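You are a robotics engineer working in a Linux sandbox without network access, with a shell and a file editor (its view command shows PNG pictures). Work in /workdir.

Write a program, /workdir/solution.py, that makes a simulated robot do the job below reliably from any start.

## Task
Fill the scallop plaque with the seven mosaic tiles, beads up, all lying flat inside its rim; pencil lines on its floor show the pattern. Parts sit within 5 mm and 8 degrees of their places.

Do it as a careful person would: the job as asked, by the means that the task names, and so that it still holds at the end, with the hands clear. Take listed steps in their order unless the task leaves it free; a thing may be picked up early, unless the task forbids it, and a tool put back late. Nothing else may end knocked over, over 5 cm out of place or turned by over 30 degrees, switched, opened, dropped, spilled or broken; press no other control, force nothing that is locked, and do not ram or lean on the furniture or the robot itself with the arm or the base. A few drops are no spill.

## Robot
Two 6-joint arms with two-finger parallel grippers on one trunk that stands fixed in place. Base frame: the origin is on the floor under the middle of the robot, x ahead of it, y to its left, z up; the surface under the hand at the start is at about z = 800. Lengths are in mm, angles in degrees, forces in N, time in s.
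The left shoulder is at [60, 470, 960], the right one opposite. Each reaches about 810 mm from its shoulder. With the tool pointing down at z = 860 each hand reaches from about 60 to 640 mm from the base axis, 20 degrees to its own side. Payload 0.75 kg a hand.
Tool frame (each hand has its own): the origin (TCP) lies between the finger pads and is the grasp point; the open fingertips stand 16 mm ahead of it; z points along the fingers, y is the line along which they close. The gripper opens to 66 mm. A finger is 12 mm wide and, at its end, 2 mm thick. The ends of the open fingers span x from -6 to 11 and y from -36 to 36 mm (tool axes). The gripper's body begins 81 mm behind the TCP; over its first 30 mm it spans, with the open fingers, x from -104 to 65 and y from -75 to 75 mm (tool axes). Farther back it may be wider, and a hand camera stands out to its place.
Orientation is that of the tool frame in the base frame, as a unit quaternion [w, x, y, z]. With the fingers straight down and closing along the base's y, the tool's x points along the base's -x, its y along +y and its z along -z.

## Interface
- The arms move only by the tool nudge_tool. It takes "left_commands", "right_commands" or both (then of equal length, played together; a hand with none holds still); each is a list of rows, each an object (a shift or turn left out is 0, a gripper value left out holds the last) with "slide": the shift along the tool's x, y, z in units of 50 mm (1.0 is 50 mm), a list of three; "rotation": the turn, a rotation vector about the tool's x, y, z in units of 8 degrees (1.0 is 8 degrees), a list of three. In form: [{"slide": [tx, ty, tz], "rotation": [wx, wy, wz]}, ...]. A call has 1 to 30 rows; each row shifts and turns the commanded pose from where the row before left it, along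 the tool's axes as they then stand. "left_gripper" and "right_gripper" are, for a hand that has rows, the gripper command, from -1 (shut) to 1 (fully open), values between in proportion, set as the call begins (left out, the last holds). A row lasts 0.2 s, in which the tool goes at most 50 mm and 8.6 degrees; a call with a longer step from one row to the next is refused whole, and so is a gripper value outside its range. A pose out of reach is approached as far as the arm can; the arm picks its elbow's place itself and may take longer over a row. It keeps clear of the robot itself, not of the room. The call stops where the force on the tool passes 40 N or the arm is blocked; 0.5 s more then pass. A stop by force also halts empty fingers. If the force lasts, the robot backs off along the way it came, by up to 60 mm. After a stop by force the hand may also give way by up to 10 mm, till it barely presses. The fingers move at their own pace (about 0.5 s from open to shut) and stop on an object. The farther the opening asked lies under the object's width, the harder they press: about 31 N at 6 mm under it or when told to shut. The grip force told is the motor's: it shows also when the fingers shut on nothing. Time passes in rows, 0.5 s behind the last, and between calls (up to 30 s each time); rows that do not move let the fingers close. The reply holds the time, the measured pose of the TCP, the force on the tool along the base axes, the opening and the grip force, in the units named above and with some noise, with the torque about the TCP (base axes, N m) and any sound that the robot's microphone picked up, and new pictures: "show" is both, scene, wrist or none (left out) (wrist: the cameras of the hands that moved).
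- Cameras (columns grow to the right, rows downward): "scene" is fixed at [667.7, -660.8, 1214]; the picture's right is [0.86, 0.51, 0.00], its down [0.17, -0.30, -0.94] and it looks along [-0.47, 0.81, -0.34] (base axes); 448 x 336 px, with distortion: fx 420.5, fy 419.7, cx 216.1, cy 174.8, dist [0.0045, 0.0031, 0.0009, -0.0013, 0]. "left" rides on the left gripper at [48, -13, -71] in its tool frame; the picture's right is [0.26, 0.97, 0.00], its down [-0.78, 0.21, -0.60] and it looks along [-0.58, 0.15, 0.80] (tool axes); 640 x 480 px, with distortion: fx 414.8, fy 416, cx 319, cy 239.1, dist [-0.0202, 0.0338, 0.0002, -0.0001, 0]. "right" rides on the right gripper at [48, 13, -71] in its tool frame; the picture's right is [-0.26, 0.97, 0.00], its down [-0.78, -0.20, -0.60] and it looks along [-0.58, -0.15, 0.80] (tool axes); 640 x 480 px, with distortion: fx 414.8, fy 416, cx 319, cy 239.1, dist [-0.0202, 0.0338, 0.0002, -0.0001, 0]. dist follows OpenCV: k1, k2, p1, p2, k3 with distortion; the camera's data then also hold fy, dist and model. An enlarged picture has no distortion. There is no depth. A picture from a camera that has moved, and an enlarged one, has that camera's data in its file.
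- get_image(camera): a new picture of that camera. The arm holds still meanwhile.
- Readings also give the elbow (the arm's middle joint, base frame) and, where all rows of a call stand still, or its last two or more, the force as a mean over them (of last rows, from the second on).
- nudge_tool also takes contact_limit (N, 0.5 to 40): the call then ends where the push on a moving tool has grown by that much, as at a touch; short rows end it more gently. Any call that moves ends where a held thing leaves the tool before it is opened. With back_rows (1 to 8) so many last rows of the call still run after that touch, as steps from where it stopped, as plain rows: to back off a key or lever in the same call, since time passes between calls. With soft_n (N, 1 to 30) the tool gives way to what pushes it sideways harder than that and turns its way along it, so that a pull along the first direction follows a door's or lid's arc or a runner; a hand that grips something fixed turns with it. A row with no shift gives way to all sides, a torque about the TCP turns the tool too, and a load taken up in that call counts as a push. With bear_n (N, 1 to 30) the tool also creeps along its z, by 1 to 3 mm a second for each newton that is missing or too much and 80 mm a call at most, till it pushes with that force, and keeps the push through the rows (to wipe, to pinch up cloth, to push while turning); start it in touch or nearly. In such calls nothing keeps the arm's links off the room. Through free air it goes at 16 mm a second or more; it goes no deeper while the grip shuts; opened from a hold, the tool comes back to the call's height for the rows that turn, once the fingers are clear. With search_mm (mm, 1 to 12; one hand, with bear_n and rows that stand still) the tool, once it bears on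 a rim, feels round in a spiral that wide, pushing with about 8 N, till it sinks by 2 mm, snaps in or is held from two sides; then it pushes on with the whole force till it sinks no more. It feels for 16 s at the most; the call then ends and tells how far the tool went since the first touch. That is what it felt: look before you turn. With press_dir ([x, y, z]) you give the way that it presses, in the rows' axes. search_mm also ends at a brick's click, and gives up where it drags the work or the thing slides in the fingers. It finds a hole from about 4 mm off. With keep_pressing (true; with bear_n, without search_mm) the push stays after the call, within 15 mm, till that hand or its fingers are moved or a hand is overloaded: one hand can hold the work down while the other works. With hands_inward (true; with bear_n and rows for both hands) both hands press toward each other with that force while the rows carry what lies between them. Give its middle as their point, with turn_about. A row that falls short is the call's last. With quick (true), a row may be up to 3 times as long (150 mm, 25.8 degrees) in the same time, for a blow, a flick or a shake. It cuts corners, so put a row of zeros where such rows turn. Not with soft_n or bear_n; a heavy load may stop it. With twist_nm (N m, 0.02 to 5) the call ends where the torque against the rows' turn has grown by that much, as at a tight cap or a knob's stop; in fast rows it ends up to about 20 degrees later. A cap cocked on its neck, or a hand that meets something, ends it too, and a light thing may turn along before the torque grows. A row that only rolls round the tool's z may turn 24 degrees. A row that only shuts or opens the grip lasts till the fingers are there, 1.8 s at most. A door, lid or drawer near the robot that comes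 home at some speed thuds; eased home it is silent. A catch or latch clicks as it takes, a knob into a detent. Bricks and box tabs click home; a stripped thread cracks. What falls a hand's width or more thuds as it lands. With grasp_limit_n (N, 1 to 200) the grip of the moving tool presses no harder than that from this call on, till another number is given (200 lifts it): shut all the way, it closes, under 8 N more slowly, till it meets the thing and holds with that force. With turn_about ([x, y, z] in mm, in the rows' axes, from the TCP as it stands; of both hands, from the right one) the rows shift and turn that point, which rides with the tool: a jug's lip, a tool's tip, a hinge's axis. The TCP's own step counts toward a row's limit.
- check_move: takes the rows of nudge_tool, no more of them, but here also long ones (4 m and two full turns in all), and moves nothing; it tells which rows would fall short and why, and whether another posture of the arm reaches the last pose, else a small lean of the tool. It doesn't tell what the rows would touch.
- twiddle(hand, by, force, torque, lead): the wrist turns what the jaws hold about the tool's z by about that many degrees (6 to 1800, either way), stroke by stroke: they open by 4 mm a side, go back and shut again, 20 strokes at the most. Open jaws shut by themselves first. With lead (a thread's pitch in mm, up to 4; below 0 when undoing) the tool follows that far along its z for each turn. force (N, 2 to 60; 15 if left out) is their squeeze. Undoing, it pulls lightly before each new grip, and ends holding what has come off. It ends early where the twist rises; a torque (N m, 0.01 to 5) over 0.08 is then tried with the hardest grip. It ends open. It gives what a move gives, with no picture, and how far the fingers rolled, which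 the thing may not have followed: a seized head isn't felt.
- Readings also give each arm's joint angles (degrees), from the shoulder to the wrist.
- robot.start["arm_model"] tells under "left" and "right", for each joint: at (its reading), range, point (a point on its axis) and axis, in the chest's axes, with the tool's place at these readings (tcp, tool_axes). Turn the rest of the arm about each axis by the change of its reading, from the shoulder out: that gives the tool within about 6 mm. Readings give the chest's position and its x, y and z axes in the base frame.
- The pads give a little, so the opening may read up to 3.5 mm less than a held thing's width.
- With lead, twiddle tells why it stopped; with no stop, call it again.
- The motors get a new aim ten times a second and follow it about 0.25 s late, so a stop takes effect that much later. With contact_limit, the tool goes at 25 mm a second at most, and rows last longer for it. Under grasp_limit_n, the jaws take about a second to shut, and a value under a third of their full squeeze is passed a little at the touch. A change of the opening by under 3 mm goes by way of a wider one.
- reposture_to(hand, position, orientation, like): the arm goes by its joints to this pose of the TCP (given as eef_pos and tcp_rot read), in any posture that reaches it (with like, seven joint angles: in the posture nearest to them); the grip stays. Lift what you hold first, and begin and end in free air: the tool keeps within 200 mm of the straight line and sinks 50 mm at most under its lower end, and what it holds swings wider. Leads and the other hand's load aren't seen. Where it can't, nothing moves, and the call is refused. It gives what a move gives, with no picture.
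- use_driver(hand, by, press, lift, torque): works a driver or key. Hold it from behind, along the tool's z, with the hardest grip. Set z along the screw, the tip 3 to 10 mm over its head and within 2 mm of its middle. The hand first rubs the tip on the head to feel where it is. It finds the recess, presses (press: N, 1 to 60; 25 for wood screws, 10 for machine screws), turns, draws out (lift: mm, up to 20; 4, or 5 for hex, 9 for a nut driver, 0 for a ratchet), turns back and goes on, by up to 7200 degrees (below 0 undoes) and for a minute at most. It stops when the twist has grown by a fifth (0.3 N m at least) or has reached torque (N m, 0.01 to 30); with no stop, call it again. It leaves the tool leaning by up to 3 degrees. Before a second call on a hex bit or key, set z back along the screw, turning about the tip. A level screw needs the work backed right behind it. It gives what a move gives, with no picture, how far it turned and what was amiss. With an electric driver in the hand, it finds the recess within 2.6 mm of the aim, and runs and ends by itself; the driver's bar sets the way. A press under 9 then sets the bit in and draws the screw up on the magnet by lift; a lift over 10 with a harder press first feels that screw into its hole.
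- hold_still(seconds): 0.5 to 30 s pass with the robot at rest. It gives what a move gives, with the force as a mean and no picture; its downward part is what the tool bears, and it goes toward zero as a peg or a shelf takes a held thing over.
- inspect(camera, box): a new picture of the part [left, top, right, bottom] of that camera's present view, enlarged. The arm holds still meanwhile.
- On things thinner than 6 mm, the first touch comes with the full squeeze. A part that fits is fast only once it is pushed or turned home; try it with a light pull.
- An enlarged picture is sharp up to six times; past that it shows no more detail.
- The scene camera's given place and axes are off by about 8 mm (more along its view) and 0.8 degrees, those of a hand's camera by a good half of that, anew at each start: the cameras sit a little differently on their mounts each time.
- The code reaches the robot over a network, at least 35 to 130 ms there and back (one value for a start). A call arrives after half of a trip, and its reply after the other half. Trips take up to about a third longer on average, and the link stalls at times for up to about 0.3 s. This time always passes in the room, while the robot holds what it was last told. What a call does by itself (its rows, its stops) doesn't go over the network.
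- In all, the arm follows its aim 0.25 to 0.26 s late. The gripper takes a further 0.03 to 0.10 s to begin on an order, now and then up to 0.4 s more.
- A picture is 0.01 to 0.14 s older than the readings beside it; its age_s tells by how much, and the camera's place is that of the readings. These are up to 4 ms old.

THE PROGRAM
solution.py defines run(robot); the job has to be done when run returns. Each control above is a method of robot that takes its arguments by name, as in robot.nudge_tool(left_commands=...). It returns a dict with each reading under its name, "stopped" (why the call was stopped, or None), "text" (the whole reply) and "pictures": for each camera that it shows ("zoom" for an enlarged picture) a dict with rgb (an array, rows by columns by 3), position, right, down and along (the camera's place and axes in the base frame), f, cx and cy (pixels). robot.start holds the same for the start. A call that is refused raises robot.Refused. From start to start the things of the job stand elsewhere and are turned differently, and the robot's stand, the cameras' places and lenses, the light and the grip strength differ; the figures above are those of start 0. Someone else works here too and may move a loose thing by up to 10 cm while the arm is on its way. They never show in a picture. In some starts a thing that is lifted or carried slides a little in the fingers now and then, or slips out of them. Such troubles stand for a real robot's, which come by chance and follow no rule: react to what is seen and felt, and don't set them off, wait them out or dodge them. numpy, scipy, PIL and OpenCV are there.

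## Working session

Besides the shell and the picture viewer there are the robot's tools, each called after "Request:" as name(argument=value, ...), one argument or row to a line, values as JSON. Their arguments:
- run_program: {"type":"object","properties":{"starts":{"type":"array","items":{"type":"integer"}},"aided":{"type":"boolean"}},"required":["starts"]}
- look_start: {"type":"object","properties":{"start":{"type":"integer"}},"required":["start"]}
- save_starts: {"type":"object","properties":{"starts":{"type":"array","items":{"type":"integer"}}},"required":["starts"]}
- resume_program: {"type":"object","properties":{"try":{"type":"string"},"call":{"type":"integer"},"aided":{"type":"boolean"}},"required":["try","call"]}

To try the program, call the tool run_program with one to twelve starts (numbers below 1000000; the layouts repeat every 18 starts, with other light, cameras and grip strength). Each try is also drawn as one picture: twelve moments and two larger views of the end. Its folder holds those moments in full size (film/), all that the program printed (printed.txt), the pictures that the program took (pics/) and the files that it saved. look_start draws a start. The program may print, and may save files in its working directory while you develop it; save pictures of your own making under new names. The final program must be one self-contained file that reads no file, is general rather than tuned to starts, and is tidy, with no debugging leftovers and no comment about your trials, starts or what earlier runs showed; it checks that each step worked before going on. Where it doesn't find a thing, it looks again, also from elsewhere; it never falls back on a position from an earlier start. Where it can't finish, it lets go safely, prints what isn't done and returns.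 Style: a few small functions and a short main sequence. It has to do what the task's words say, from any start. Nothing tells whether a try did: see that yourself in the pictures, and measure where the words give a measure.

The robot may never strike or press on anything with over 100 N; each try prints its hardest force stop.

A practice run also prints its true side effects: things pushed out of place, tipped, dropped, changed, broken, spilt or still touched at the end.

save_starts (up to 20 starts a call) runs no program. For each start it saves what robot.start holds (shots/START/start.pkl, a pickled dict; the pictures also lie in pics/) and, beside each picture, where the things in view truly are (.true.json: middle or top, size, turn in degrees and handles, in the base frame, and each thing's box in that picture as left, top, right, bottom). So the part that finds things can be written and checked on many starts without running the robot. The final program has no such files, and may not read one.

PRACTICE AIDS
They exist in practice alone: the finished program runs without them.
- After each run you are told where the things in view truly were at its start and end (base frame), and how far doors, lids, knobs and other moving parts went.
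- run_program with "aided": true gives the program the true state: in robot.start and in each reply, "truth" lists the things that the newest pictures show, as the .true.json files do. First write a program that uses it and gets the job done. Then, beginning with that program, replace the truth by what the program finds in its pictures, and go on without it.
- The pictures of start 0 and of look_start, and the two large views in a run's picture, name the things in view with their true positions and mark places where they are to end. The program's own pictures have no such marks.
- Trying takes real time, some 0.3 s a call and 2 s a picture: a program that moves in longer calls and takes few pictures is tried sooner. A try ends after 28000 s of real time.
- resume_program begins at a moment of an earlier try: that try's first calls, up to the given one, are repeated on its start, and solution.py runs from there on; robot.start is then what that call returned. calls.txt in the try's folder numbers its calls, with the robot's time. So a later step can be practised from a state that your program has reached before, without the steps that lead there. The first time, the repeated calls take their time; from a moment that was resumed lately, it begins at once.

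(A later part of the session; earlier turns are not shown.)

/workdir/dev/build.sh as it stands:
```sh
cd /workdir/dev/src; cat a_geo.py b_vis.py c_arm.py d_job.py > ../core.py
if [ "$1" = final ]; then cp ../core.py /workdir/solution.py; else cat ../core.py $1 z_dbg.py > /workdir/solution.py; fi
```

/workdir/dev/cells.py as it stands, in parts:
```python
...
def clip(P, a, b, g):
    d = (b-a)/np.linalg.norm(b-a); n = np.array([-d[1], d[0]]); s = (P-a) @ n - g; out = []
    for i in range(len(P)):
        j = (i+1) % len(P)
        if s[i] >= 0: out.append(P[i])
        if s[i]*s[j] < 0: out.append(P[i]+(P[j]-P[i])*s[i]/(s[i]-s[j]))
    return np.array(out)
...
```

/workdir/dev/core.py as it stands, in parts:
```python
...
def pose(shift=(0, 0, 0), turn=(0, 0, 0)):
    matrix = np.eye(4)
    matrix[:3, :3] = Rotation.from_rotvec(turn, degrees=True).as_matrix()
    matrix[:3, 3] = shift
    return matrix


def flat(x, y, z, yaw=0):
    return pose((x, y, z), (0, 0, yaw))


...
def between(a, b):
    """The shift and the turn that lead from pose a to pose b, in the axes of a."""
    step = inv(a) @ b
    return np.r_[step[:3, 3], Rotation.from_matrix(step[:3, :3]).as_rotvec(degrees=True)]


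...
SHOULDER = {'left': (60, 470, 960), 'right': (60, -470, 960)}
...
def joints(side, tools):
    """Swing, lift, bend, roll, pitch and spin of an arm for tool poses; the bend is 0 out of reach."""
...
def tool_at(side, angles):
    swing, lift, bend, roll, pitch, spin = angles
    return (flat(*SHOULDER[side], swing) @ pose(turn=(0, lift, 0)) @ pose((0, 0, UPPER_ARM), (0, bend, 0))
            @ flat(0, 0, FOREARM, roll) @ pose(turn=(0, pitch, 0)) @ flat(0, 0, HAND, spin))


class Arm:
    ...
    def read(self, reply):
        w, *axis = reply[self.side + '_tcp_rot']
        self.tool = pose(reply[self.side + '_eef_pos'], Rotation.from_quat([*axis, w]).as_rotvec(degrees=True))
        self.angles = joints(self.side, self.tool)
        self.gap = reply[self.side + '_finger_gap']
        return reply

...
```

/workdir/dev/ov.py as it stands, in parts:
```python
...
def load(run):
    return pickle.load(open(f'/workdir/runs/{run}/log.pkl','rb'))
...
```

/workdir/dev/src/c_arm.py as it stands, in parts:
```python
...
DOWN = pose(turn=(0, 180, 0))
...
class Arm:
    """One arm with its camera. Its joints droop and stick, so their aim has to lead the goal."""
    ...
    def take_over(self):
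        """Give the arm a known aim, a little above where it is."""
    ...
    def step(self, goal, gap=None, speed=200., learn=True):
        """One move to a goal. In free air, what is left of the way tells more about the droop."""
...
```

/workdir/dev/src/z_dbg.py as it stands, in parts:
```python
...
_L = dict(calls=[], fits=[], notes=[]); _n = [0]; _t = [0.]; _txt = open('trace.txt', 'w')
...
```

View /workdir/dev/v.png

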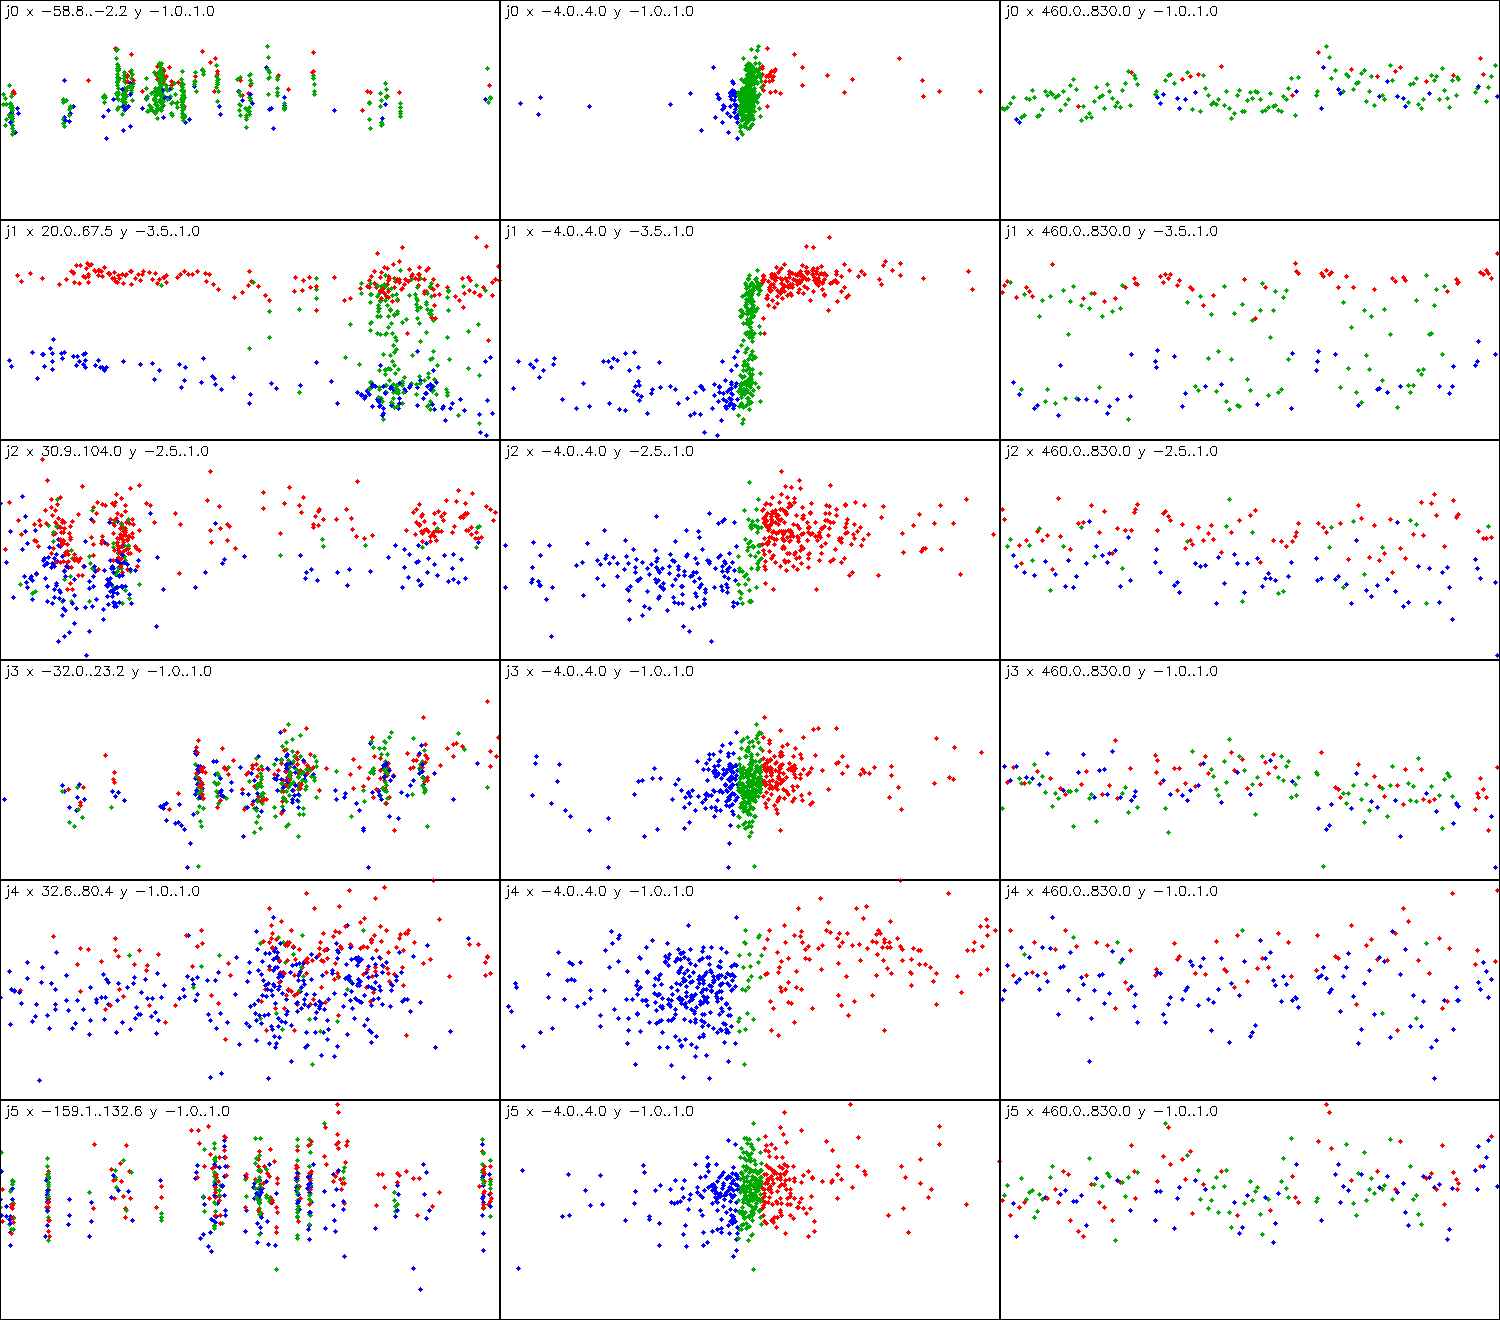

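```bash
cd /workdir/dev; cat > c3.py <<'EOF'
import pickle,sys,numpy as np
exec(open('/workdir/dev/core.py').read())
np.set_printoptions(precision=2, suppress=True, linewidth=200)
D=pickle.load(open('/tmp/steps.pkl','rb'))
# touch-down sequences: learn False, monotone, constant droop
dl=[];dp=[]
for (run,side),rows in D.items():
    for a,b in zip(rows,rows[1:]):
        if not a['learn'] and not b['learn'] and b['n']==a['n']+1 and abs(tool_at(side,b['ang'])[2,3]-tool_at(side,b['goal'])[2,3])<2.2 and tool_at(side,b['goal'])[2,3]>835:
            d=(b['aim']-b['ang'])-(a['aim']-a['ang']); mv=b['ang']-b['start']
            ea=tool_at(side,a['ang'])[:3,3]-tool_at(side,a['goal'])[:3,3]; eb=tool_at(side,b['ang'])[:3,3]-tool_at(side,b['goal'])[:3,3]
            dl.append((b['ang']-b['goal'])-(a['ang']-a['goal'])); dp.append(eb-ea)
dl=np.array(dl);dp=np.array(dp); print(len(dl),dl.std(0),dp.std(0)); print(np.corrcoef(dl.T))
rows=D['013_start3','left']
for r in rows:
    if 43<=r['n']<=61: print(r['n'],'want',r['goal']-r['start'],'moved',r['ang']-r['start'],'lead',r['aim']-r['ang'])
print()
for r in rows:
    if 836<=r['n']<=882: print(r['n'],'want',r['goal']-r['start'],'moved',r['ang']-r['start'],'lead',r['aim']-r['ang'])
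print(rows[20]['k'])
EOF
python3 c3.py; grep -n "joint" /workdir/runs/013_start3/calls.txt | head -3; sed -n 45,48p /workdir/runs/013_start3/calls.txt | cut -c1-600
```

```text
76 [0.04 0.16 0.2  0.18 0.23 0.23] [0.63 0.55 1.33]
[[ 1.   -0.11 -0.05 -0.33 -0.01  0.38]
 [-0.11  1.   -0.31  0.17  0.21 -0.27]
 [-0.05 -0.31  1.   -0.17 -0.76  0.08]
 [-0.33  0.17 -0.17  1.    0.22 -0.74]
 [-0.01  0.21 -0.76  0.22  1.   -0.17]
 [ 0.38 -0.27  0.08 -0.74 -0.17  1.  ]]
43 want [-0.03  0.52 -0.16 -0.17 -0.12  0.34] moved [-0.03  0.41 -0.23 -0.39 -0.44  0.57] lead [ 0.   -0.12 -1.01  0.01  0.19  0.03]
44 want [-0.    0.5   0.2  -0.39 -0.08  0.46] moved [ 0.01  0.43  0.28 -0.34 -0.23  0.55] lead [ 0.03 -0.16 -0.16 -0.26  0.1   0.18]
45 want [-0.01  0.47  0.05 -0.68 -0.25  0.62] moved [ 0.    0.45 -0.04 -0.3  -0.25  0.38] lead [ 0.01 -0.21 -0.29 -0.59 -0.14  0.5 ]
46 want [-0.01  0.42  0.21 -1.02 -0.39  0.97] moved [-0.02  0.37  0.48 -1.4  -0.84  1.65] lead [ 0.03 -0.19 -0.35  0.17  0.31 -0.42]
47 want [ 0.01  0.45 -0.16 -0.29  0.06  0.06] moved [-0.01  0.41 -0.28 -0.63  0.06  0.65] lead [ 0.07 -0.2  -0.95  0.14  0.28 -0.38]
48 want [ 0.02  0.44  0.23 -0.33 -0.38  0.18] moved [ 0.05  0.45  0.22 -0.7  -0.45  0.76] lead [ 0.04 -0.24 -0.07  0.16 -0.07 -0.32]
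49 want [-0.03  0.4   0.11 -0.33 -0.31  0.19] moved [-0.11  0.46  0.23 -0.08 -0.72 -0.14] lead [ 0.08 -0.29 -0.23 -0.46  0.27  0.6 ]
50 want [ 0.08  0.36 -0.02 -0.96  0.04  1.13] moved [ 0.04  0.31  0.   -1.22 -0.07  1.42] lead [ 0.17 -0.18 -0.69  0.05  0.34 -0.03]
51 want [ 0.04  0.47  0.07 -0.48 -0.26  0.52] moved [ 0.24  0.32 -0.06 -1.04 -0.09  1.61] lead [-0.12 -0.09 -0.18  0.36 -0.31 -0.83]
52 want [-0.21  0.57  0.21 -0.19 -0.53 -0.26] moved [-0.18  0.53  0.14 -0.23 -0.65 -0.1 ] lead [-0.12 -0.2  -0.01 -0.16 -0.02 -0.16]
53 want [-0.02  0.46  0.15 -0.72 -0.23  0.69] moved [ 0.03  0.39  0.13 -0.69 -0.23  0.66] lead [-0.03 -0.17 -0.06 -0.24 -0.14  0.29]
54 want [-0.05  0.5   0.09 -0.82 -0.35  0.9 ] moved [ 0.01  0.5  -0.08 -0.97 -0.27  1.26] lead [-0.07 -0.24 -0.02 -0.06 -0.22 -0.1 ]
55 want [-0.06  0.43  0.24 -0.66 -0.42  0.52] moved [ 0.    0.29  0.38 -1.34 -0.53  1.33] lead [-0.09 -0.1  -0.22  0.47 -0.03 -0.54]
56 want [-0.06  0.57 -0.08 -0.15 -0.22  0.1 ] moved [ 0.05  0.4  -0.18 -0.19 -0.22  0.28] lead [-0.14 -0.06 -0.8  -0.17 -0.14  0.06]
57 want [-0.11  0.62  0.16 -0.81 -0.32  0.74] moved [-0.06  0.29  0.02 -0.01 -0.12  0.15] lead [-0.14  0.1   0.05 -1.01 -0.35  0.86]
58 want [-0.05  0.78  0.18 -1.67 -0.53  1.54] moved [ 0.01  0.72  0.18 -1.66 -0.5   1.66] lead [-0.08 -0.17 -0.07 -0.21 -0.17  0.14]
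59 want [-0.06  0.51  0.05 -0.89 -0.34  0.85] moved [-0.02  0.51 -0.13 -0.42 -0.21  0.48] lead [-0.08 -0.23 -0.18 -0.68 -0.27  0.63]
60 want [-0.04  0.45  0.22 -1.38 -0.43  1.35] moved [ 0.04  0.4   0.21 -1.4  -0.37  1.63] lead [-0.1  -0.18 -0.07 -0.19 -0.2  -0.01]
61 want [-0.09  0.5   0.04 -0.91 -0.35  0.73] moved [-0.06  0.49  0.05 -1.03 -0.36  1.06] lead [-0.09 -0.22 -0.44 -0.09 -0.14 -0.07]

836 want [-10.84  33.65 -57.85   2.63  25.16  -4.83] moved [-10.69  33.15 -56.64   2.07  24.64  -4.31] lead [ 0.13  0.46 -2.6   0.03  1.    0.24]
838 want [ 0.79  2.28 -3.15 -2.88  1.95  1.84] moved [ 0.74  2.26 -3.3  -2.68  2.24  1.81] lead [ 0.55  0.29 -2.26 -0.61  0.51  0.73]
840 want [ 0.02  0.95  0.33  0.02 -0.86 -0.32] moved [ 0.01  1.22  0.39  0.09 -1.03 -0.21] lead [ 0.32  0.01 -1.44 -0.32  0.31  0.34]
842 want [-0.04 -0.31  1.84  0.68 -2.21 -1.66] moved [ 0.    0.    1.66  0.49 -2.4  -1.5 ] lead [ 0.22 -1.83 -1.2  -0.08  0.39  0.25]
844 want [-0.08 -0.13  1.    0.36 -0.85 -0.55] moved [-0.01 -0.08  0.72  0.18 -0.99 -0.07] lead [ 0.17 -2.46 -1.04 -0.02  0.4  -0.13]
846 want [-0.61  0.86 -0.51  1.34  0.57 -1.44] moved [-0.43 -0.03 -0.95  1.21  0.85 -1.58] lead [ 0.04 -0.12 -1.78 -0.    0.59  0.2 ]
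848 want [-0.2   1.34  0.28  0.28 -0.42 -0.03] moved [-0.18  1.53  0.25  0.38 -0.37 -0.28] lead [ 0.14 -0.38 -0.94 -0.19  0.17  0.43]
850 want [-0.05 -1.17 -0.65 -0.44  1.52  0.47] moved [-0.08 -0.34 -1.55 -0.59  1.83  0.44] lead [ 0.21 -2.79 -1.06 -0.21  0.45  0.53]
852 want [ 0.01 -0.46  1.2   0.41 -1.   -0.18] moved [-0.03 -0.51  2.14  0.22 -1.38 -0.13] lead [ 0.32 -2.55 -1.19  0.12  0.47  0.19]
854 want [ 0.09  0.25 -0.51  0.07 -0.2  -0.08] moved [ 0.2  -0.04 -1.24 -0.14  0.17  0.27] lead [ 0.22 -0.58 -1.27  0.21  0.13 -0.13]
856 want [-0.17  1.57 -2.23  0.33  2.62 -3.  ] moved [-0.2   1.12 -1.79  0.55  2.51 -3.13] lead [ 0.15  0.14 -1.9  -0.11  0.43 -0.07]
858 want [-0.03 -0.49 -1.29 -0.43  1.73  0.39] moved [-0.   -0.   -0.64 -0.34  1.17  0.01] lead [ 0.15 -2.24 -2.35 -0.29  0.92  0.48]
860 want [-0.05 -0.67  0.61  0.18 -0.78  0.17] moved [-0.04 -1.84  0.42  0.03 -0.65  0.16] lead [ 0.15 -2.49 -0.97  0.15  0.03  0.3 ]
862 want [ 0.19  1.4   0.58 -0.2  -0.88  0.63] moved [ 0.28  0.5   0.61 -0.13 -1.09  0.57] lead [ 0.34 -0.09 -1.11 -0.26  0.33  0.35]
864 want [-0.29  0.9   0.75  0.5  -0.57 -0.62] moved [-0.23  0.45  1.11  0.56 -1.02 -0.63] lead [ 0.05  0.16 -1.45 -0.04  0.65  0.06]
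866 want [-0.16 -0.21 -1.56 -0.12  2.22 -0.02] moved [-0.15 -0.2  -2.45 -0.12  2.84 -0.07] lead [ 0.08 -1.74 -1.37 -0.21  0.39  0.21]
868 want [ 0.08  0.29  1.24 -0.11 -1.24  0.37] moved [ 0.02  0.68  0.96 -0.15 -0.91  0.29] lead [ 0.32 -0.43 -0.27 -0.18 -0.3   0.43]
870 want [-0.05 -0.48  1.35  0.37 -1.45 -0.55] moved [-0.02 -0.03  1.23  0.18 -1.27 -0.3 ] lead [ 0.13 -2.38 -0.35  0.22 -0.28 -0.13]
872 want [ 0.   -0.27  0.49  0.14 -0.78 -0.28] moved [-0.   -1.49  0.98  0.15 -0.9  -0.06] lead [ 0.2  -2.55 -0.91  0.08 -0.05 -0.19]
874 want [-0.03  0.6  -1.92 -0.11  2.2   0.17] moved [-0.03  0.02 -2.   -0.05  2.21  0.25] lead [ 0.15 -0.47 -1.63 -0.12  0.43  0.14]
876 want [ 0.1   0.84  0.6  -0.18 -0.63  0.19] moved [ 0.02  0.22  0.74 -0.01 -0.86 -0.15] lead [ 0.37 -0.05 -0.82 -0.34  0.1   0.53]
878 want [ 0.1   0.89  0.22 -0.09 -0.37  0.02] moved [ 0.22  0.66  0.26 -0.15 -0.78  0.22] lead [ 0.19 -0.01 -1.34 -0.07  0.42  0.13]
880 want [-0.13  0.35  0.41  0.16 -0.16 -0.51] moved [-0.12  0.58  0.58  0.13 -0.03 -0.51] lead [ 0.07 -0.39 -0.94  0.04  0.09  0.15]
882 want [ 0.09 -0.85 -1.61 -0.68  1.85  0.96] moved [ 0.02 -0.41 -1.67 -0.65  2.11  1.05] lead [ 0.27 -2.38 -1.77 -0.25  0.47  0.33]
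{'left_commands': [{'slide': [-0.12005358510392852, 0.06045080587822213, -0.03360928587751687], 'rotation': [-0.04887841024173602, -0.09834489690058823, 0.06360595631991796]}, {'slide': [0.01898472422992654, -0.004175171569302165, 0.04754070939809935], 'rotation': [0.031079308448753565, 0.0156910149280567, -0.03661263391097966]}, {}, {}]}
45 73.9 s nudge_tool
46 75.3 s nudge_tool
47 76.7 s nudge_tool
48 78.1 s nudge_tool
```

```bash
cd /workdir/dev; cat src/x_id.py | head -60; cat > c4.py <<'EOF'
import pickle,sys,numpy as np
exec(open('/workdir/dev/core.py').read())
np.set_printoptions(precision=2, suppress=True, linewidth=200)
def tool_of(r,h):
    w,*v=r[h+'_tcp_rot']; return pose(r[h+'_eef_pos'],Rotation.from_quat([*v,w]).as_rotvec(degrees=True))
L=pickle.load(open('/workdir/runs/012_start3/log.pkl','rb'))
for tag,aims,r,goals in L['rec']:
    if tag[0]<3 and tag[1]==3:
        s='left'; T=tool_of(r,s); A=tool_at(s,aims[s]); ja=np.array(r[s+'_joint angles'])
        print(tag,'lead',aims[s]-joints(s,T),'ja',ja,'ik',joints(s,T))
EOF
python3 c4.py
```

```text
def run(robot):
    seed = int(abs(robot.start['left_contact_force'][0]*100 + robot.start['right_contact_force'][1]*1000 + robot.start['pictures']['left']['f']*10))
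    rng = np.random.default_rng(seed)
    arms = {s: Arm(robot, s) for s in SHOULDER}
    for a in arms.values(): a.take_over()
    arms['right'].step(flat(330, -470, 1040) @ DOWN)
    rec = _L['rec'] = []
    def both(tag, aims, n=1, rest=3):
        k = {}
        for s, a in arms.items():
            path = [tool_at(s, q) for q in np.linspace(a.aim, aims[s], n + 1)]
            k[s + '_commands'] = [{'slide': (d[:3] / 50).tolist(), 'rotation': (d[3:] / 8).tolist()} for d in (between(p, q) for p, q in zip(path, path[1:]))] + [{}] * rest
            a.aim = np.array(aims[s])
        r = robot.nudge_tool(**k)
        for a in arms.values(): a.read(r)
        rec.append((tag, {s: a.aim.copy() for s, a in arms.items()}, {k: v for k, v in r.items() if k not in ('pictures', 'text')}))
    def shift(tag, d, n=1, rest=3):
        both(tag, {s: joints(s, flat(*d) @ tool_at(s, a.aim)) for s, a in arms.items()}, n, rest)
    reach = dict(left=rng.uniform(300, 430), right=rng.uniform(430, 570))
    for s, a in arms.items():
        sg = 1 if s == 'left' else -1
        a.step(flat(*SHOULDER[s][:2], 990, -sg * 25) @ flat(reach[s], 0, 0, rng.uniform(-60, 60)) @ DOWN, rest=2)
    shift('down', (0, 0, -40), 3)
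    for i in range(20): shift('desc', (0, 0, -1.5))
    base = {s: a.aim.copy() for s, a in arms.items()}
    for s in base: base[s] += (0, -.5, -.3, 0, 0, 0)
    both('mid', base)
    for i in range(30):
        both('wrist', {s: base[s] + np.r_[0, 0, 0, rng.uniform(-.8, .8, 3)] for s in arms})
    both('mid', base)
    for d in (.02, .035, .05, .08):
        for i in range(5): shift('slow%g' % d, (0, 0, -d * 20), 20)
    for i in range(12): shift('desc0', (0, 0, -1.5), rest=0); both('settle', {s: a.aim for s, a in arms.items()}, 1, 2)
    for i in range(8): shift('up', (0, 0, 6))
    for i in range(12): shift('desc5', (0, 0, -4), 5)
    base = {s: a.aim.copy() for s, a in arms.items()}
    for j, amp in ((0, .8), (2, 1.5)):
        for i in range(24):
            both('j%d' % j, {s: base[s] + np.eye(6)[j] * amp * (abs((i + 9) % 12 - 6) - 3) / 3 for s in arms})
    for i in range(12):
        for s, a in arms.items():
            goal = up(-1.5) @ tool_at(s, a.aim)
            *axis, w = Rotation.from_matrix(goal[:3, :3]).as_quat().tolist()
            a.aim = joints(s, goal)
            robot.reposture_to(hand=s, position=goal[:3, 3].tolist(), orientation=[w, *axis])
        both('repo', {s: a.aim for s, a in arms.items()}, 1, 2)
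(0, 3, 62) lead [-0.25 -1.76 -0.74 -0.1   0.02 -0.36] ja [ 11.2  -0.6   0.  119.6  23.5  46.1 -59.9] ik [-11.24  10.7  108.27 -23.53  46.29  59.85]
(0, 3, 40) lead [ 0.07 -0.09  0.38 -0.49 -0.64  0.4 ] ja [ 10.9   2.    0.  121.4  25.6  42.3 -62.4] ik [-10.89  13.14 110.2  -25.56  42.4   62.37]
(0, 3, 30) lead [-0.39 -0.11  0.25 -0.05 -0.58 -0.22] ja [ 11.1   3.    0.  122.6  27.1  40.2 -64.4] ik [-11.07  14.21 111.36 -27.03  40.29  64.37]
(0, 3, 23) lead [-0.03 -0.18  0.3  -0.45 -0.35  0.21] ja [ 11.5   3.9   0.  123.   27.   38.9 -64.4] ik [-11.55  15.1  111.78 -27.09  38.87  64.5 ]
(0, 3, 17) lead [ 0.19 -0.19  0.11 -0.28  0.1   0.03] ja [ 11.3   4.6   0.  123.6  28.   37.5 -65.6] ik [-11.28  15.8  112.43 -28.14  37.55  65.73]
(0, 3, 12.5) lead [ 0.14 -0.11  0.09 -0.3   0.04  0.13] ja [ 11.3   4.9   0.  124.   28.5  36.9 -66.1] ik [-11.26  16.14 112.78 -28.58  36.92  66.19]
(0, 3, 9) lead [ 0.1  -0.18  0.2  -0.36  0.03  0.3 ] ja [ 11.3   5.5   0.  124.2  28.9  36.2 -66.6] ik [-11.28  16.71 112.95 -29.02  36.24  66.59]
(0, 3, 5.5) lead [ 0.08 -0.18  0.16 -0.44  0.1   0.17] ja [ 11.3   5.9   0.  124.5  29.4  35.5 -67.3] ik [-11.3   17.11 113.31 -29.41  35.53  67.28]
(0, 3, 2) lead [-0.05 -0.34  0.21 -0.23  0.1   0.02] ja [ 11.3   6.5   0.  124.7  29.9  34.9 -67.9] ik [-11.25  17.69 113.49 -30.07  34.93  67.92]
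(1, 3, 62) lead [ 0.07 -2.65 -0.54 -0.25 -0.07  0.13] ja [ 20.   47.5   0.   40.1   0.   92.7 -16.8] ik [-20.04  58.68  28.93  -0.01  92.73  16.79]
(1, 3, 40) lead [ 0.09 -3.01  0.05 -0.11 -0.21  0.07] ja [ 20.   46.9   0.   46.4   0.   87.  -16.8] ik [-19.99  58.07  35.26  -0.01  87.01  16.84]
(1, 3, 30) lead [ 0.02 -1.06 -0.73 -0.12  0.44  0.03] ja [ 20.   46.9   0.   47.6   0.   85.4 -16.8] ik [-20.    58.1   36.36   0.    85.42  16.83]
(1, 3, 23) lead [ 0.03 -0.65 -0.39 -0.04  0.    0.03] ja [ 20.   46.9   0.   47.5   0.1  85.3 -16.8] ik [-19.99  58.04  36.48  -0.11  85.13  16.86]
(1, 3, 17) lead [-0.01 -0.46  0.08 -0.12 -0.25  0.01] ja [ 20.   47.8   0.   48.1  -0.2  84.2 -16.8] ik [-19.98  59.01  36.89   0.23  84.22  16.83]
(1, 3, 12.5) lead [-0.09 -0.54  0.08 -0.12 -0.06 -0.06] ja [ 20.   48.    0.   48.7  -0.2  83.4 -16.8] ik [-19.97  59.11  37.65   0.23  83.24  16.83]
(1, 3, 9) lead [-0.12 -0.75  0.39 -0.12 -0.39 -0.1 ] ja [ 20.   48.1   0.   49.2  -0.2  83.  -16.8] ik [-20.02  59.26  37.97   0.22  83.    16.79]
(1, 3, 5.5) lead [-0.18 -0.62  0.5  -0.   -0.51 -0.17] ja [ 20.   48.1   0.   49.4  -0.2  82.6 -16.8] ik [-20.01  59.25  38.24   0.11  82.62  16.81]
(1, 3, 2) lead [-0.17 -0.55  0.05  0.   -0.24 -0.16] ja [ 20.1  48.2   0.   50.6  -0.2  81.4 -16.7] ik [-20.03  59.34  39.4    0.11  81.49  16.78]
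(2, 3, 62) lead [ 0.03 -2.12 -0.68 -0.08  0.12 -0.14] ja [ 16.1   5.1   0.  112.6  12.7  40.5 -29. ] ik [-16.15  16.24 101.45 -12.71  40.43  28.9 ]
(2, 3, 40) lead [-0.24 -0.22  0.18  0.09 -0.44 -0.04] ja [ 16.3   6.9   0.  114.8  14.4  36.5 -30.5] ik [-16.36  18.1  103.58 -14.28  36.44  30.24]
(2, 3, 30) lead [-0.02 -0.42  0.39 -0.04 -0.62 -0.16] ja [ 16.1   8.2   0.  115.3  14.4  34.9 -31.2] ik [-16.08  19.43 104.18 -14.54  34.83  31.36]
(2, 3, 23) lead [-0.25 -0.31  0.3  -0.15 -0.6  -0.01] ja [ 16.1   8.8   0.  116.1  14.8  33.5 -31.7] ik [-16.09  19.95 104.96 -15.02  33.42  31.73]
(2, 3, 17) lead [-0.2  -0.32  0.29 -0.22 -0.46  0.06] ja [ 16.2   9.5   0.  116.6  15.5  32.1 -32.2] ik [-16.13  20.68 105.38 -15.51  32.19  32.27]
(2, 3, 12.5) lead [-0.21 -0.3   0.29 -0.28 -0.48  0.22] ja [ 16.2  10.    0.  116.9  15.8  31.4 -32.5] ik [-16.17  21.14 105.73 -15.81  31.38  32.5 ]
(2, 3, 9) lead [-0.11 -0.34  0.29 -0.33 -0.41  0.35] ja [ 16.3  10.4   0.  117.2  16.   30.6 -32.7] ik [-16.29  21.61 106.   -16.07  30.65  32.72]
(2, 3, 5.5) lead [ 0.   -0.25  0.16 -0.3  -0.36  0.18] ja [ 16.3  10.7   0.  117.6  16.5  30.  -33.4] ik [-16.34  21.9  106.35 -16.44  30.04  33.33]
(2, 3, 2) lead [ 0.1  -0.19  0.12 -0.39 -0.36  0.34] ja [ 16.3  11.2   0.  117.7  16.8  29.5 -33.8] ik [-16.32  22.33 106.52 -16.75  29.47  33.71]
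```

```bash
cd /workdir/dev; cat > c5.py <<'EOF'
import pickle,sys,numpy as np
exec(open('/workdir/dev/core.py').read())
np.set_printoptions(precision=2, suppress=True, linewidth=200)
D={}
for run in sys.argv[1:]:
    L=pickle.load(open(f'/workdir/runs/{run}/log.pkl','rb'))
    views={t[0]:v[3] for t,v in L['views'].items()}
    for side in SHOULDER:
        rows=[]; prev=None; sg=-1 if side=='left' else 1
        for n,s,goal,aim,ang,droop,learn in L['steps']:
            if s!=side: continue
            rep=L['calls'][n-1][2]; ja=np.array(rep[s+'_joint angles']); q=np.array([sg*ja[0],ja[1]+11.2,ja[3]-11.2,sg*ja[4],ja[5],sg*ja[6]])
            pic=joints(s,views[n+1]) if n+1 in views and L['calls'][n][1].get('camera')==s else None
            if prev is not None: rows.append(dict(n=n,goal=joints(s,goal),aim=aim,ang=ang,q=q,pic=pic,start=prev,learn=learn,gap=rep[s+'_finger_gap'],droop=droop))
            prev=q
        D[run,side]=rows
        e=np.array([r['ang']-r['q'] for r in rows]); p=np.array([r['pic']-r['q'] for r in rows if r['pic'] is not None])
        print(run,side,'ik-q',e.mean(0),e.std(0),'pic-q',p.mean(0),p.std(0))
pickle.dump(D,open('/tmp/steps.pkl','wb'))
for r in D['013_start3','left']:
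    if 43<=r['n']<=61: print(r['n'],'want',r['goal']-r['start'],'moved',r['q']-r['start'],'lead',r['aim']-r['q'])
EOF
python3 c5.py 013_start0 013_start3 013_start7 013_start9
```

```text
013_start0 left ik-q [-0.   -0.   -0.01  0.   -0.01 -0.05] [0.04 0.05 0.07 0.07 0.08 0.07] pic-q [-0.   -0.02  0.05 -0.   -0.08 -0.02] [0.04 0.05 0.08 0.05 0.09 0.05]
013_start0 right ik-q [-0.02 -0.02  0.01  0.03 -0.02  0.02] [0.03 0.05 0.07 0.05 0.08 0.06] pic-q [ 0.03  0.05 -0.1   0.05 -0.07  0.11] [0.04 0.05 0.09 0.05 0.05 0.03]
013_start3 left ik-q [ 0.   -0.02  0.03 -0.01 -0.02 -0.04] [0.04 0.06 0.1  0.09 0.1  0.1 ] pic-q [ 0.02  0.    0.03  0.02 -0.12 -0.07] [0.07 0.11 0.2  0.1  0.15 0.11]
013_start3 right ik-q [ 0.   -0.   -0.01  0.01  0.    0.03] [0.04 0.05 0.07 0.07 0.08 0.07] pic-q [-0.03  0.06 -0.05  0.01 -0.03  0.01] [0.04 0.06 0.1  0.08 0.05 0.07]
013_start7 left ik-q [-0.01 -0.01 -0.01  0.   -0.01 -0.04] [0.04 0.05 0.09 0.06 0.08 0.07] pic-q [-0.01 -0.02  0.01  0.01 -0.06 -0.01] [0.03 0.04 0.07 0.04 0.08 0.04]
013_start7 right ik-q [-0.   -0.01 -0.02  0.01  0.02  0.04] [0.04 0.05 0.08 0.07 0.08 0.06] pic-q [ 0.02 -0.11  0.13 -0.07 -0.06  0.05] [0.03 0.04 0.07 0.05 0.06 0.04]
013_start9 left ik-q [-0.   -0.   -0.03  0.01  0.01 -0.05] [0.04 0.05 0.07 0.07 0.08 0.08] pic-q [-0.01 -0.   -0.03  0.    0.04 -0.08] [0.03 0.06 0.1  0.18 0.11 0.1 ]
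013_start9 right ik-q [-0.01 -0.03  0.02 -0.01 -0.05  0.04] [0.03 0.06 0.1  0.05 0.09 0.07] pic-q [ 0.    0.04 -0.08  0.12 -0.14  0.  ] [0.04 0.05 0.07 0.12 0.09 0.07]
43 want [ 0.04  0.57 -0.16 -0.5  -0.1   0.67] moved [ 0.   0.5 -0.3 -0.4 -0.4  0.7] lead [ 0.04 -0.17 -0.94 -0.31  0.16  0.23]
44 want [ 0.04  0.46  0.27 -0.71 -0.1   0.66] moved [ 0.   0.4  0.3 -0.4 -0.2  0.5] lead [ 0.08 -0.17 -0.11 -0.52  0.04  0.43]
45 want [ 0.04  0.46  0.1  -0.94 -0.3   0.87] moved [ 0.   0.5  0.  -0.5 -0.3  0.6] lead [ 0.07 -0.28 -0.28 -0.65 -0.14  0.54]
46 want [ 0.04  0.36  0.22 -1.08 -0.39  1.  ] moved [ 0.   0.3  0.5 -1.4 -0.8  1.6] lead [ 0.07 -0.18 -0.36  0.11  0.26 -0.34]
47 want [ 0.04  0.46 -0.17 -0.34  0.02  0.14] moved [ 0.   0.4 -0.2 -0.7 -0.1  0.8] lead [ 0.09 -0.17 -1.05  0.15  0.4  -0.46]
48 want [ 0.04  0.47  0.14 -0.32 -0.27  0.1 ] moved [ 0.   0.5  0.1 -0.3 -0.4  0.3] lead [ 0.11 -0.27 -0.04 -0.23 -0.01  0.07]
49 want [ 0.04  0.38  0.14 -0.71 -0.24  0.58] moved [ 0.   0.5  0.2 -0.4 -0.5  0.3] lead [ 0.05 -0.35 -0.17 -0.52  0.11  0.55]
50 want [ 0.04  0.29  0.04 -1.03 -0.11  1.08] moved [ 0.   0.3 -0.1 -1.1 -0.1  1.3] lead [ 0.17 -0.24 -0.53 -0.14  0.22  0.04]
51 want [ 0.04  0.41  0.23 -0.66 -0.38  0.59] moved [ 0.2  0.3  0.1 -1.1 -0.3  1.6] lead [-0.08 -0.12 -0.18  0.23 -0.22 -0.74]
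52 want [-0.16  0.54  0.21 -0.31 -0.44 -0.18] moved [-0.1  0.5  0.1 -0.3 -0.5 -0.1] lead [-0.16 -0.2   0.03 -0.22 -0.08 -0.07]
53 want [-0.06  0.46  0.19 -0.78 -0.29  0.78] moved [ 0.   0.5  0.1 -0.5 -0.2  0.5] lead [-0.04 -0.27  0.01 -0.49 -0.24  0.54]
54 want [-0.06  0.4   0.17 -1.07 -0.44  1.15] moved [ 0.   0.4  0.  -1.1 -0.3  1.4] lead [-0.07 -0.24 -0.03 -0.18 -0.28  0.01]
55 want [-0.06  0.43  0.23 -0.78 -0.48  0.63] moved [ 0.   0.3  0.3 -1.3 -0.6  1.3] lead [-0.09 -0.1  -0.15  0.31 -0.02 -0.4 ]
56 want [-0.06  0.57 -0.   -0.31 -0.21  0.24] moved [ 0.   0.4 -0.1 -0.1 -0.3  0.2] lead [-0.09 -0.07 -0.81 -0.42 -0.06  0.29]
57 want [-0.06  0.61  0.15 -1.06 -0.24  0.97] moved [ 0.   0.3  0.  -0.3  0.   0.4] lead [-0.15  0.08  0.07 -0.97 -0.38  0.84]
58 want [-0.06  0.75  0.2  -1.63 -0.56  1.52] moved [ 0.   0.7  0.1 -1.2 -0.5  1.3] lead [-0.08 -0.18  0.02 -0.63 -0.2   0.48]
59 want [-0.06  0.5   0.14 -1.32 -0.37  1.18] moved [ 0.   0.5  0.  -0.8 -0.3  0.9] lead [-0.09 -0.23 -0.22 -0.72 -0.22  0.55]
60 want [-0.06  0.45  0.18 -1.42 -0.38  1.27] moved [ 0.   0.4  0.2 -1.4 -0.4  1.5] lead [-0.07 -0.18 -0.1  -0.23 -0.12  0.04]
61 want [-0.06  0.51  0.02 -0.95 -0.27  0.78] moved [ 0.   0.5  0.  -0.8 -0.2  0.9] lead [-0.12 -0.23 -0.41 -0.36 -0.22  0.14]
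```

```bash
cd /workdir/dev; cat > c6.py <<'EOF'
import pickle,sys,numpy as np
exec(open('/workdir/dev/core.py').read())
np.set_printoptions(precision=2, suppress=True, linewidth=200)
D=pickle.load(open('/tmp/steps.pkl','rb'))
for j in range(6):
  for sgn in (1,-1):
    X=[];y=[];K=[]
    for k,(key,rows) in enumerate(D.items()):
        for r in rows:
            m=(r['q']-r['start'])[j]
            if not r['learn'] or m*sgn<.25: continue
            q=np.radians(r['q']); T=tool_at(key[1],r['q']); hz=T[:2,2]@(np.cos(q[0]),np.sin(q[0]))
            X.append([np.sin(q[1])-.7,np.sin(q[1]+q[2])-.9,hz,abs(m)>6,r['gap']<20]); y.append((r['aim']-r['q'])[j]); K.append(k)
    X=np.array(X,float);y=np.array(y);K=np.eye(len(D))[K]
    A=np.c_[X,K]; c=np.linalg.lstsq(A,y,rcond=None)[0]
    c0=np.linalg.lstsq(K,y,rcond=None)[0]
    print(j,sgn,len(y),'coef',c[:5],'const',c[5:],'res %.2f vs %.2f'%((y-A@c).std(),(y-K@c0).std()))
EOF
python3 c6.py
```

```text
0 1 156 coef [-0.07 -0.05 -0.02  0.03  0.03] const [0.14 0.02 0.28 0.13 0.02 0.05 0.16 0.14] res 0.14 vs 0.14
0 -1 151 coef [ 0.06 -0.17 -0.08  0.01  0.03] const [-0.12 -0.17  0.07 -0.31 -0.2  -0.04 -0.18 -0.17] res 0.14 vs 0.14
1 1 485 coef [-0.91  0.21 -0.06 -0.01 -0.01] const [-0.15 -0.32 -0.13 -0.33 -0.25 -0.45 -0.46 -0.2 ] res 0.21 vs 0.26
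1 -1 261 coef [-1.61 -1.3  -0.42 -0.05 -0.07] const [-2.3  -2.42 -2.28 -2.62 -2.55 -2.53 -2.53 -2.72] res 0.23 vs 0.57
2 1 484 coef [ 0.02 -0.26  0.07  0.09 -0.1 ] const [-0.12 -0.02 -0.31  0.28  0.07  0.23  0.39 -0.14] res 0.33 vs 0.34
2 -1 367 coef [ 0.11 -0.85  0.57  0.03 -0.1 ] const [-0.9  -0.89 -1.18 -0.64 -0.79 -0.55 -0.5  -0.67] res 0.39 vs 0.40
3 1 271 coef [-0.02 -0.    0.15  0.12 -0.01] const [ 0.04  0.1  -0.06  0.18  0.07  0.19  0.07 -0.01] res 0.18 vs 0.18
3 -1 282 coef [ 0.04  0.71 -0.19 -0.12 -0.01] const [-0.1  -0.06 -0.16 -0.09 -0.09 -0.03 -0.05 -0.09] res 0.18 vs 0.19
4 1 303 coef [ 0.02  0.07 -0.48 -0.07  0.02] const [0.22 0.27 0.36 0.13 0.17 0.04 0.09 0.06] res 0.27 vs 0.28
4 -1 645 coef [ 0.02  0.09 -0.37 -0.04  0.02] const [-0.14 -0.13 -0.   -0.35 -0.2  -0.32 -0.34 -0.12] res 0.28 vs 0.29
5 1 306 coef [ 0.04 -0.83 -0.01  0.18  0.02] const [ 0.12  0.12  0.25  0.04 -0.06  0.24  0.08  0.16] res 0.23 vs 0.25
5 -1 287 coef [-0.1   0.02 -0.17 -0.14  0.03] const [-0.2  -0.06  0.08 -0.09 -0.31 -0.01 -0.14 -0.24] res 0.22 vs 0.23
```

```bash
cd /workdir/dev; cat > c7.py <<'EOF'
import pickle,sys,numpy as np
exec(open('/workdir/dev/core.py').read())
from scipy.optimize import minimize
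np.set_printoptions(precision=2, suppress=True, linewidth=200)
D=pickle.load(open('/tmp/steps.pkl','rb'))
for key,rows in D.items():
    for r in rows:
        T=tool_at(key[1],r['q']); r['J']=np.array([(tool_at(key[1],r['q']+.01*e)[:3,3]-T[:3,3])/.01 for e in np.eye(6)]).T
        r['short']=norm(tool_at(key[1],r['start'])[:3,3]-T[:3,3])<25
def run(p,show=False):
    E=[];F=[]
    for key,rows in D.items():
        d=np.array([0,0,-.3,0,0,0.])
        for r in rows:
            if not r['learn']: continue
            s1,s2=np.sin(np.radians([r['q'][1],r['q'][1]+r['q'][2]])); load=s1+.6*s2
            c=np.array([0,p[0]-p[1]*load,0,0,0,0]); h=np.array([p[4],p[2]+p[3]*load,p[5],p[6],p[7],p[8]])
            pred=np.clip(r['start'],r['aim']-c-d-h,r['aim']-c-d+h)
            if r['short']: E.append(r['J']@(r['q']-pred)); F.append(r['q'][2]<50)
            lead=r['aim']-r['q']-c; mv=r['q']-r['start']
            m=np.clip((abs(mv)-p[11])/.15,0,1)
            seen=m*(lead-h*np.sign(mv))+(1-m)*d.clip(lead-h,lead+h)
            d=d+(p[9] if r['short'] else p[10])*(seen-d)
    E=np.array(E);F=np.array(F); lat=norm(E[:,:2],axis=1)
    if show: print(p,'\n near lat p50/p90',np.percentile(lat[~F],[50,90]),'z',np.percentile(abs(E[~F,2]),[50,90]),'far',np.percentile(lat[F],[50,90]),np.percentile(abs(E[F,2]),[50,90]))
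    return lat.clip(0,3).mean()+.3*abs(E[:,2]).clip(0,6).mean()
# what the run had
E=np.array([r['J']@(r['q']-r['goal']) for rows in D.values() for r in rows if r['learn'] and r['short']]);F=np.array([r['q'][2]<50 for rows in D.values() for r in rows if r['learn'] and r['short']]);lat=norm(E[:,:2],axis=1)
print('actual near',np.percentile(lat[~F],[50,90]),np.percentile(abs(E[~F,2]),[50,90]),'far',np.percentile(lat[F],[50,90]),np.percentile(abs(E[F,2]),[50,90]))
p=np.array([.1,1.2,.49,.5,.14,.41,.08,.17,.1,.3,.3,.05]); print(run(p,True))
r=minimize(run,p,method='Powell',options=dict(maxfev=900,xtol=.02,ftol=1e-3)); print(run(r.x,True))
EOF
time python3 c7.py
```

```text
actual near [0.84 1.77] [0.84 2.73] far [1.12 2.34] [2.56 8.43]
[0.1  1.2  0.49 0.5  0.14 0.41 0.08 0.17 0.1  0.3  0.3  0.05] 
 near lat p50/p90 [0.72 1.38] z [0.5  1.34] far [0.89 1.75] [1.2 3.2]
1.2177975572853592
[0.01 1.24 0.52 0.5  0.16 0.37 0.15 0.13 0.1  0.17 0.23 0.18] 
 near lat p50/p90 [0.75 1.38] z [0.57 1.37] far [0.81 1.71] [1.12 2.74]
1.1778165163321996
real	0m15.971s
user	0m16.054s
sys	0m0.104s
```

```bash
cd /workdir/dev; cat > c8.py <<'EOF'
import pickle,sys,numpy as np
exec(open('/workdir/dev/core.py').read())
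np.set_printoptions(precision=2, suppress=True, linewidth=200)
D=pickle.load(open('/tmp/steps.pkl','rb'))
p=[0.01,1.24,0.52,0.5,0.16,0.37,0.15,0.13,0.1]
out=[]
for (run,side),rows in D.items():
    L=pickle.load(open(f'/workdir/runs/{run}/log.pkl','rb'))
    lead=np.array([r['aim']-r['q'] for r in rows]); d=lead.mean(0)
    for r in rows:
        k=L['calls'][r['n']-1][1][side+'_commands']; k=[x for x in k if x]
        if not k: continue
        mv=r['q']-r['start']; h=np.array([.16,0,0,.1,.15,.1])
        e=(r['aim']-r['q']-d-h*np.sign(mv))
        out.append((norm(k[-1]['slide'])*50,norm(k[-1]['rotation'])*8,norm(k[0]['slide'])*50,norm(k[0]['rotation'])*8,len(k),e[3]*np.sin(np.radians(r['q'][4])),e[4],e[5]+e[3]*np.cos(np.radians(r['q'][4])),e[0]))
out=np.array(out)
for c,name in enumerate(['last slide','last rot','kick slide','kick rot','rows']):
    qs=np.percentile(out[:,c],[0,10,25,50,75,90,100]); print(name)
    for a,b in zip(qs,qs[1:]):
        m=(out[:,c]>=a)&(out[:,c]<=b); print('   %.2f-%.2f'%(a,b),m.sum(),out[m,5:].std(0))
print(np.histogram(out[:,5],np.arange(-.8,.81,.1))[0])
for run in ('011_start0','011_start3','011_start9'):
    L=pickle.load(open(f'/workdir/runs/{run}/log.pkl','rb'))
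    for side in SHOULDER:
        sg=-1 if side=='left' else 1; G={}
        for tag,aims,rep in L['rec']:
            ja=np.array(rep[side+'_joint angles']); q=np.array([sg*ja[0],ja[1]+11.2,ja[3]-11.2,sg*ja[4],ja[5],sg*ja[6]])
            G.setdefault(tag,[]).append(aims[side]-q)
        print(run,side,*[f'\n    {t:7s} {np.array(G[t])[3:].std(0)}' for t in ('desc','wrist','desc5','j0','j2','repo')]) if run=='011_start0' else 0
EOF
python3 c8.py
```

```text
last slide
   0.00-2.25 132 [0.17 0.28 0.2  0.15]
   2.25-3.53 198 [0.17 0.27 0.19 0.14]
   3.53-7.22 329 [0.17 0.26 0.2  0.14]
   7.22-15.48 329 [0.17 0.27 0.19 0.15]
   15.48-22.78 198 [0.15 0.29 0.22 0.15]
   22.78-39.96 132 [0.13 0.29 0.22 0.15]
last rot
   0.00-0.04 132 [0.15 0.24 0.19 0.15]
   0.04-0.22 198 [0.17 0.25 0.2  0.15]
   0.22-0.40 329 [0.18 0.26 0.2  0.14]
   0.40-0.70 329 [0.17 0.29 0.19 0.15]
   0.70-3.63 198 [0.15 0.33 0.19 0.14]
   3.63-8.39 132 [0.14 0.25 0.25 0.15]
kick slide
   0.12-0.90 132 [0.18 0.26 0.19 0.13]
   0.90-1.74 198 [0.17 0.25 0.2  0.14]
   1.74-5.67 329 [0.17 0.28 0.21 0.15]
   5.67-10.58 329 [0.16 0.29 0.2  0.16]
   10.58-16.20 198 [0.16 0.27 0.2  0.14]
   16.20-26.25 132 [0.15 0.28 0.2  0.15]
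kick rot
   0.04-0.16 132 [0.16 0.23 0.2  0.13]
   0.16-0.27 198 [0.17 0.28 0.19 0.15]
   0.27-0.60 329 [0.17 0.28 0.21 0.14]
   0.60-1.14 329 [0.17 0.28 0.2  0.15]
   1.14-1.70 198 [0.15 0.29 0.2  0.15]
   1.70-2.60 132 [0.15 0.26 0.21 0.14]
rows
   2.00-2.00 985 [0.17 0.27 0.2  0.14]
   2.00-2.00 985 [0.17 0.27 0.2  0.14]
   2.00-2.00 985 [0.17 0.27 0.2  0.14]
   2.00-3.00 1056 [0.17 0.27 0.2  0.14]
   3.00-7.00 219 [0.15 0.29 0.21 0.15]
   7.00-27.00 138 [0.14 0.28 0.25 0.16]
[  0   0   2   5  30 100 212 304 285 219 113  43   4   0   1   0]
011_start0 left 
    desc    [0.06 0.07 0.06 0.   0.07 0.04] 
    wrist   [0.05 0.   0.05 0.14 0.25 0.28] 
    desc5   [0.   0.07 0.07 0.   0.06 0.03] 
    j0      [0.15 0.06 0.07 0.06 0.08 0.19] 
    j2      [0.05 0.04 0.37 0.08 0.09 0.13] 
    repo    [0.   0.05 0.05 0.   0.06 0.  ]
011_start0 right 
    desc    [0.   0.06 0.13 0.   0.08 0.  ] 
    wrist   [0.04 0.04 0.05 0.2  0.22 0.23] 
    desc5   [0.04 0.3  0.17 0.   0.14 0.  ] 
    j0      [0.15 0.13 0.05 0.05 0.12 0.07] 
    j2      [0.   0.03 0.37 0.08 0.15 0.05] 
    repo    [0.   0.1  0.05 0.   0.07 0.04]
```

```bash
cd /workdir/dev; cat > src/x_w.py <<'EOF'
def run(robot):
    rng = np.random.default_rng(1)
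    arms = {s: Arm(robot, s) for s in SHOULDER}
    for a in arms.values(): a.take_over()
    arms['right'].step(flat(330, -470, 1040) @ DOWN)
    rec = _L['rec'] = []
    reach = dict(left=400, right=520)
    for s, a in arms.items():
        sg = 1 if s == 'left' else -1
        a.step(flat(*SHOULDER[s][:2], 900, -sg * 25) @ flat(reach[s], 0, 0, 20) @ DOWN)
    base = {s: a.aim.copy() for s, a in arms.items()}
    def row(d): return {'slide': (d[:3] / 50).tolist(), 'rotation': (d[3:] / 8).tolist()}
    for mode in ('one', 'five', 'wiggle', 'rest', 'repo'):
        for i in range(36):
            aims = {s: base[s] + rng.uniform(-1, 1, 6) * (.5, 0, .9, .8, .8, .8) for s in arms}
            k = {}; n = 5 if mode == 'five' else 1
            for s, a in arms.items():
                path = [tool_at(s, q) for q in np.linspace(a.aim, aims[s], n + 1)]
                rows = [row(between(p, q)) for p, q in zip(path, path[1:])]
                if mode == 'wiggle': rows += [row(np.r_[0, 0, -.8, 0, 0, 0]), row(np.r_[0, 0, .8, 0, 0, 0])]
                k[s + '_commands'] = rows + [{}] * (10 if mode == 'rest' else 2)
                a.aim = aims[s]
                if mode == 'repo':
                    *axis, w = Rotation.from_matrix(path[-1][:3, :3]).as_quat().tolist()
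                    robot.reposture_to(hand=s, position=path[-1][:3, 3].tolist(), orientation=[w, *axis])
                    k[s + '_commands'] = [{}] * 2
            r = robot.nudge_tool(**k)
            rec.append((mode, aims, {k: v for k, v in r.items() if k not in ('pictures', 'text')}))
EOF
sh build.sh x_w.py
```

```text
(no output)
```

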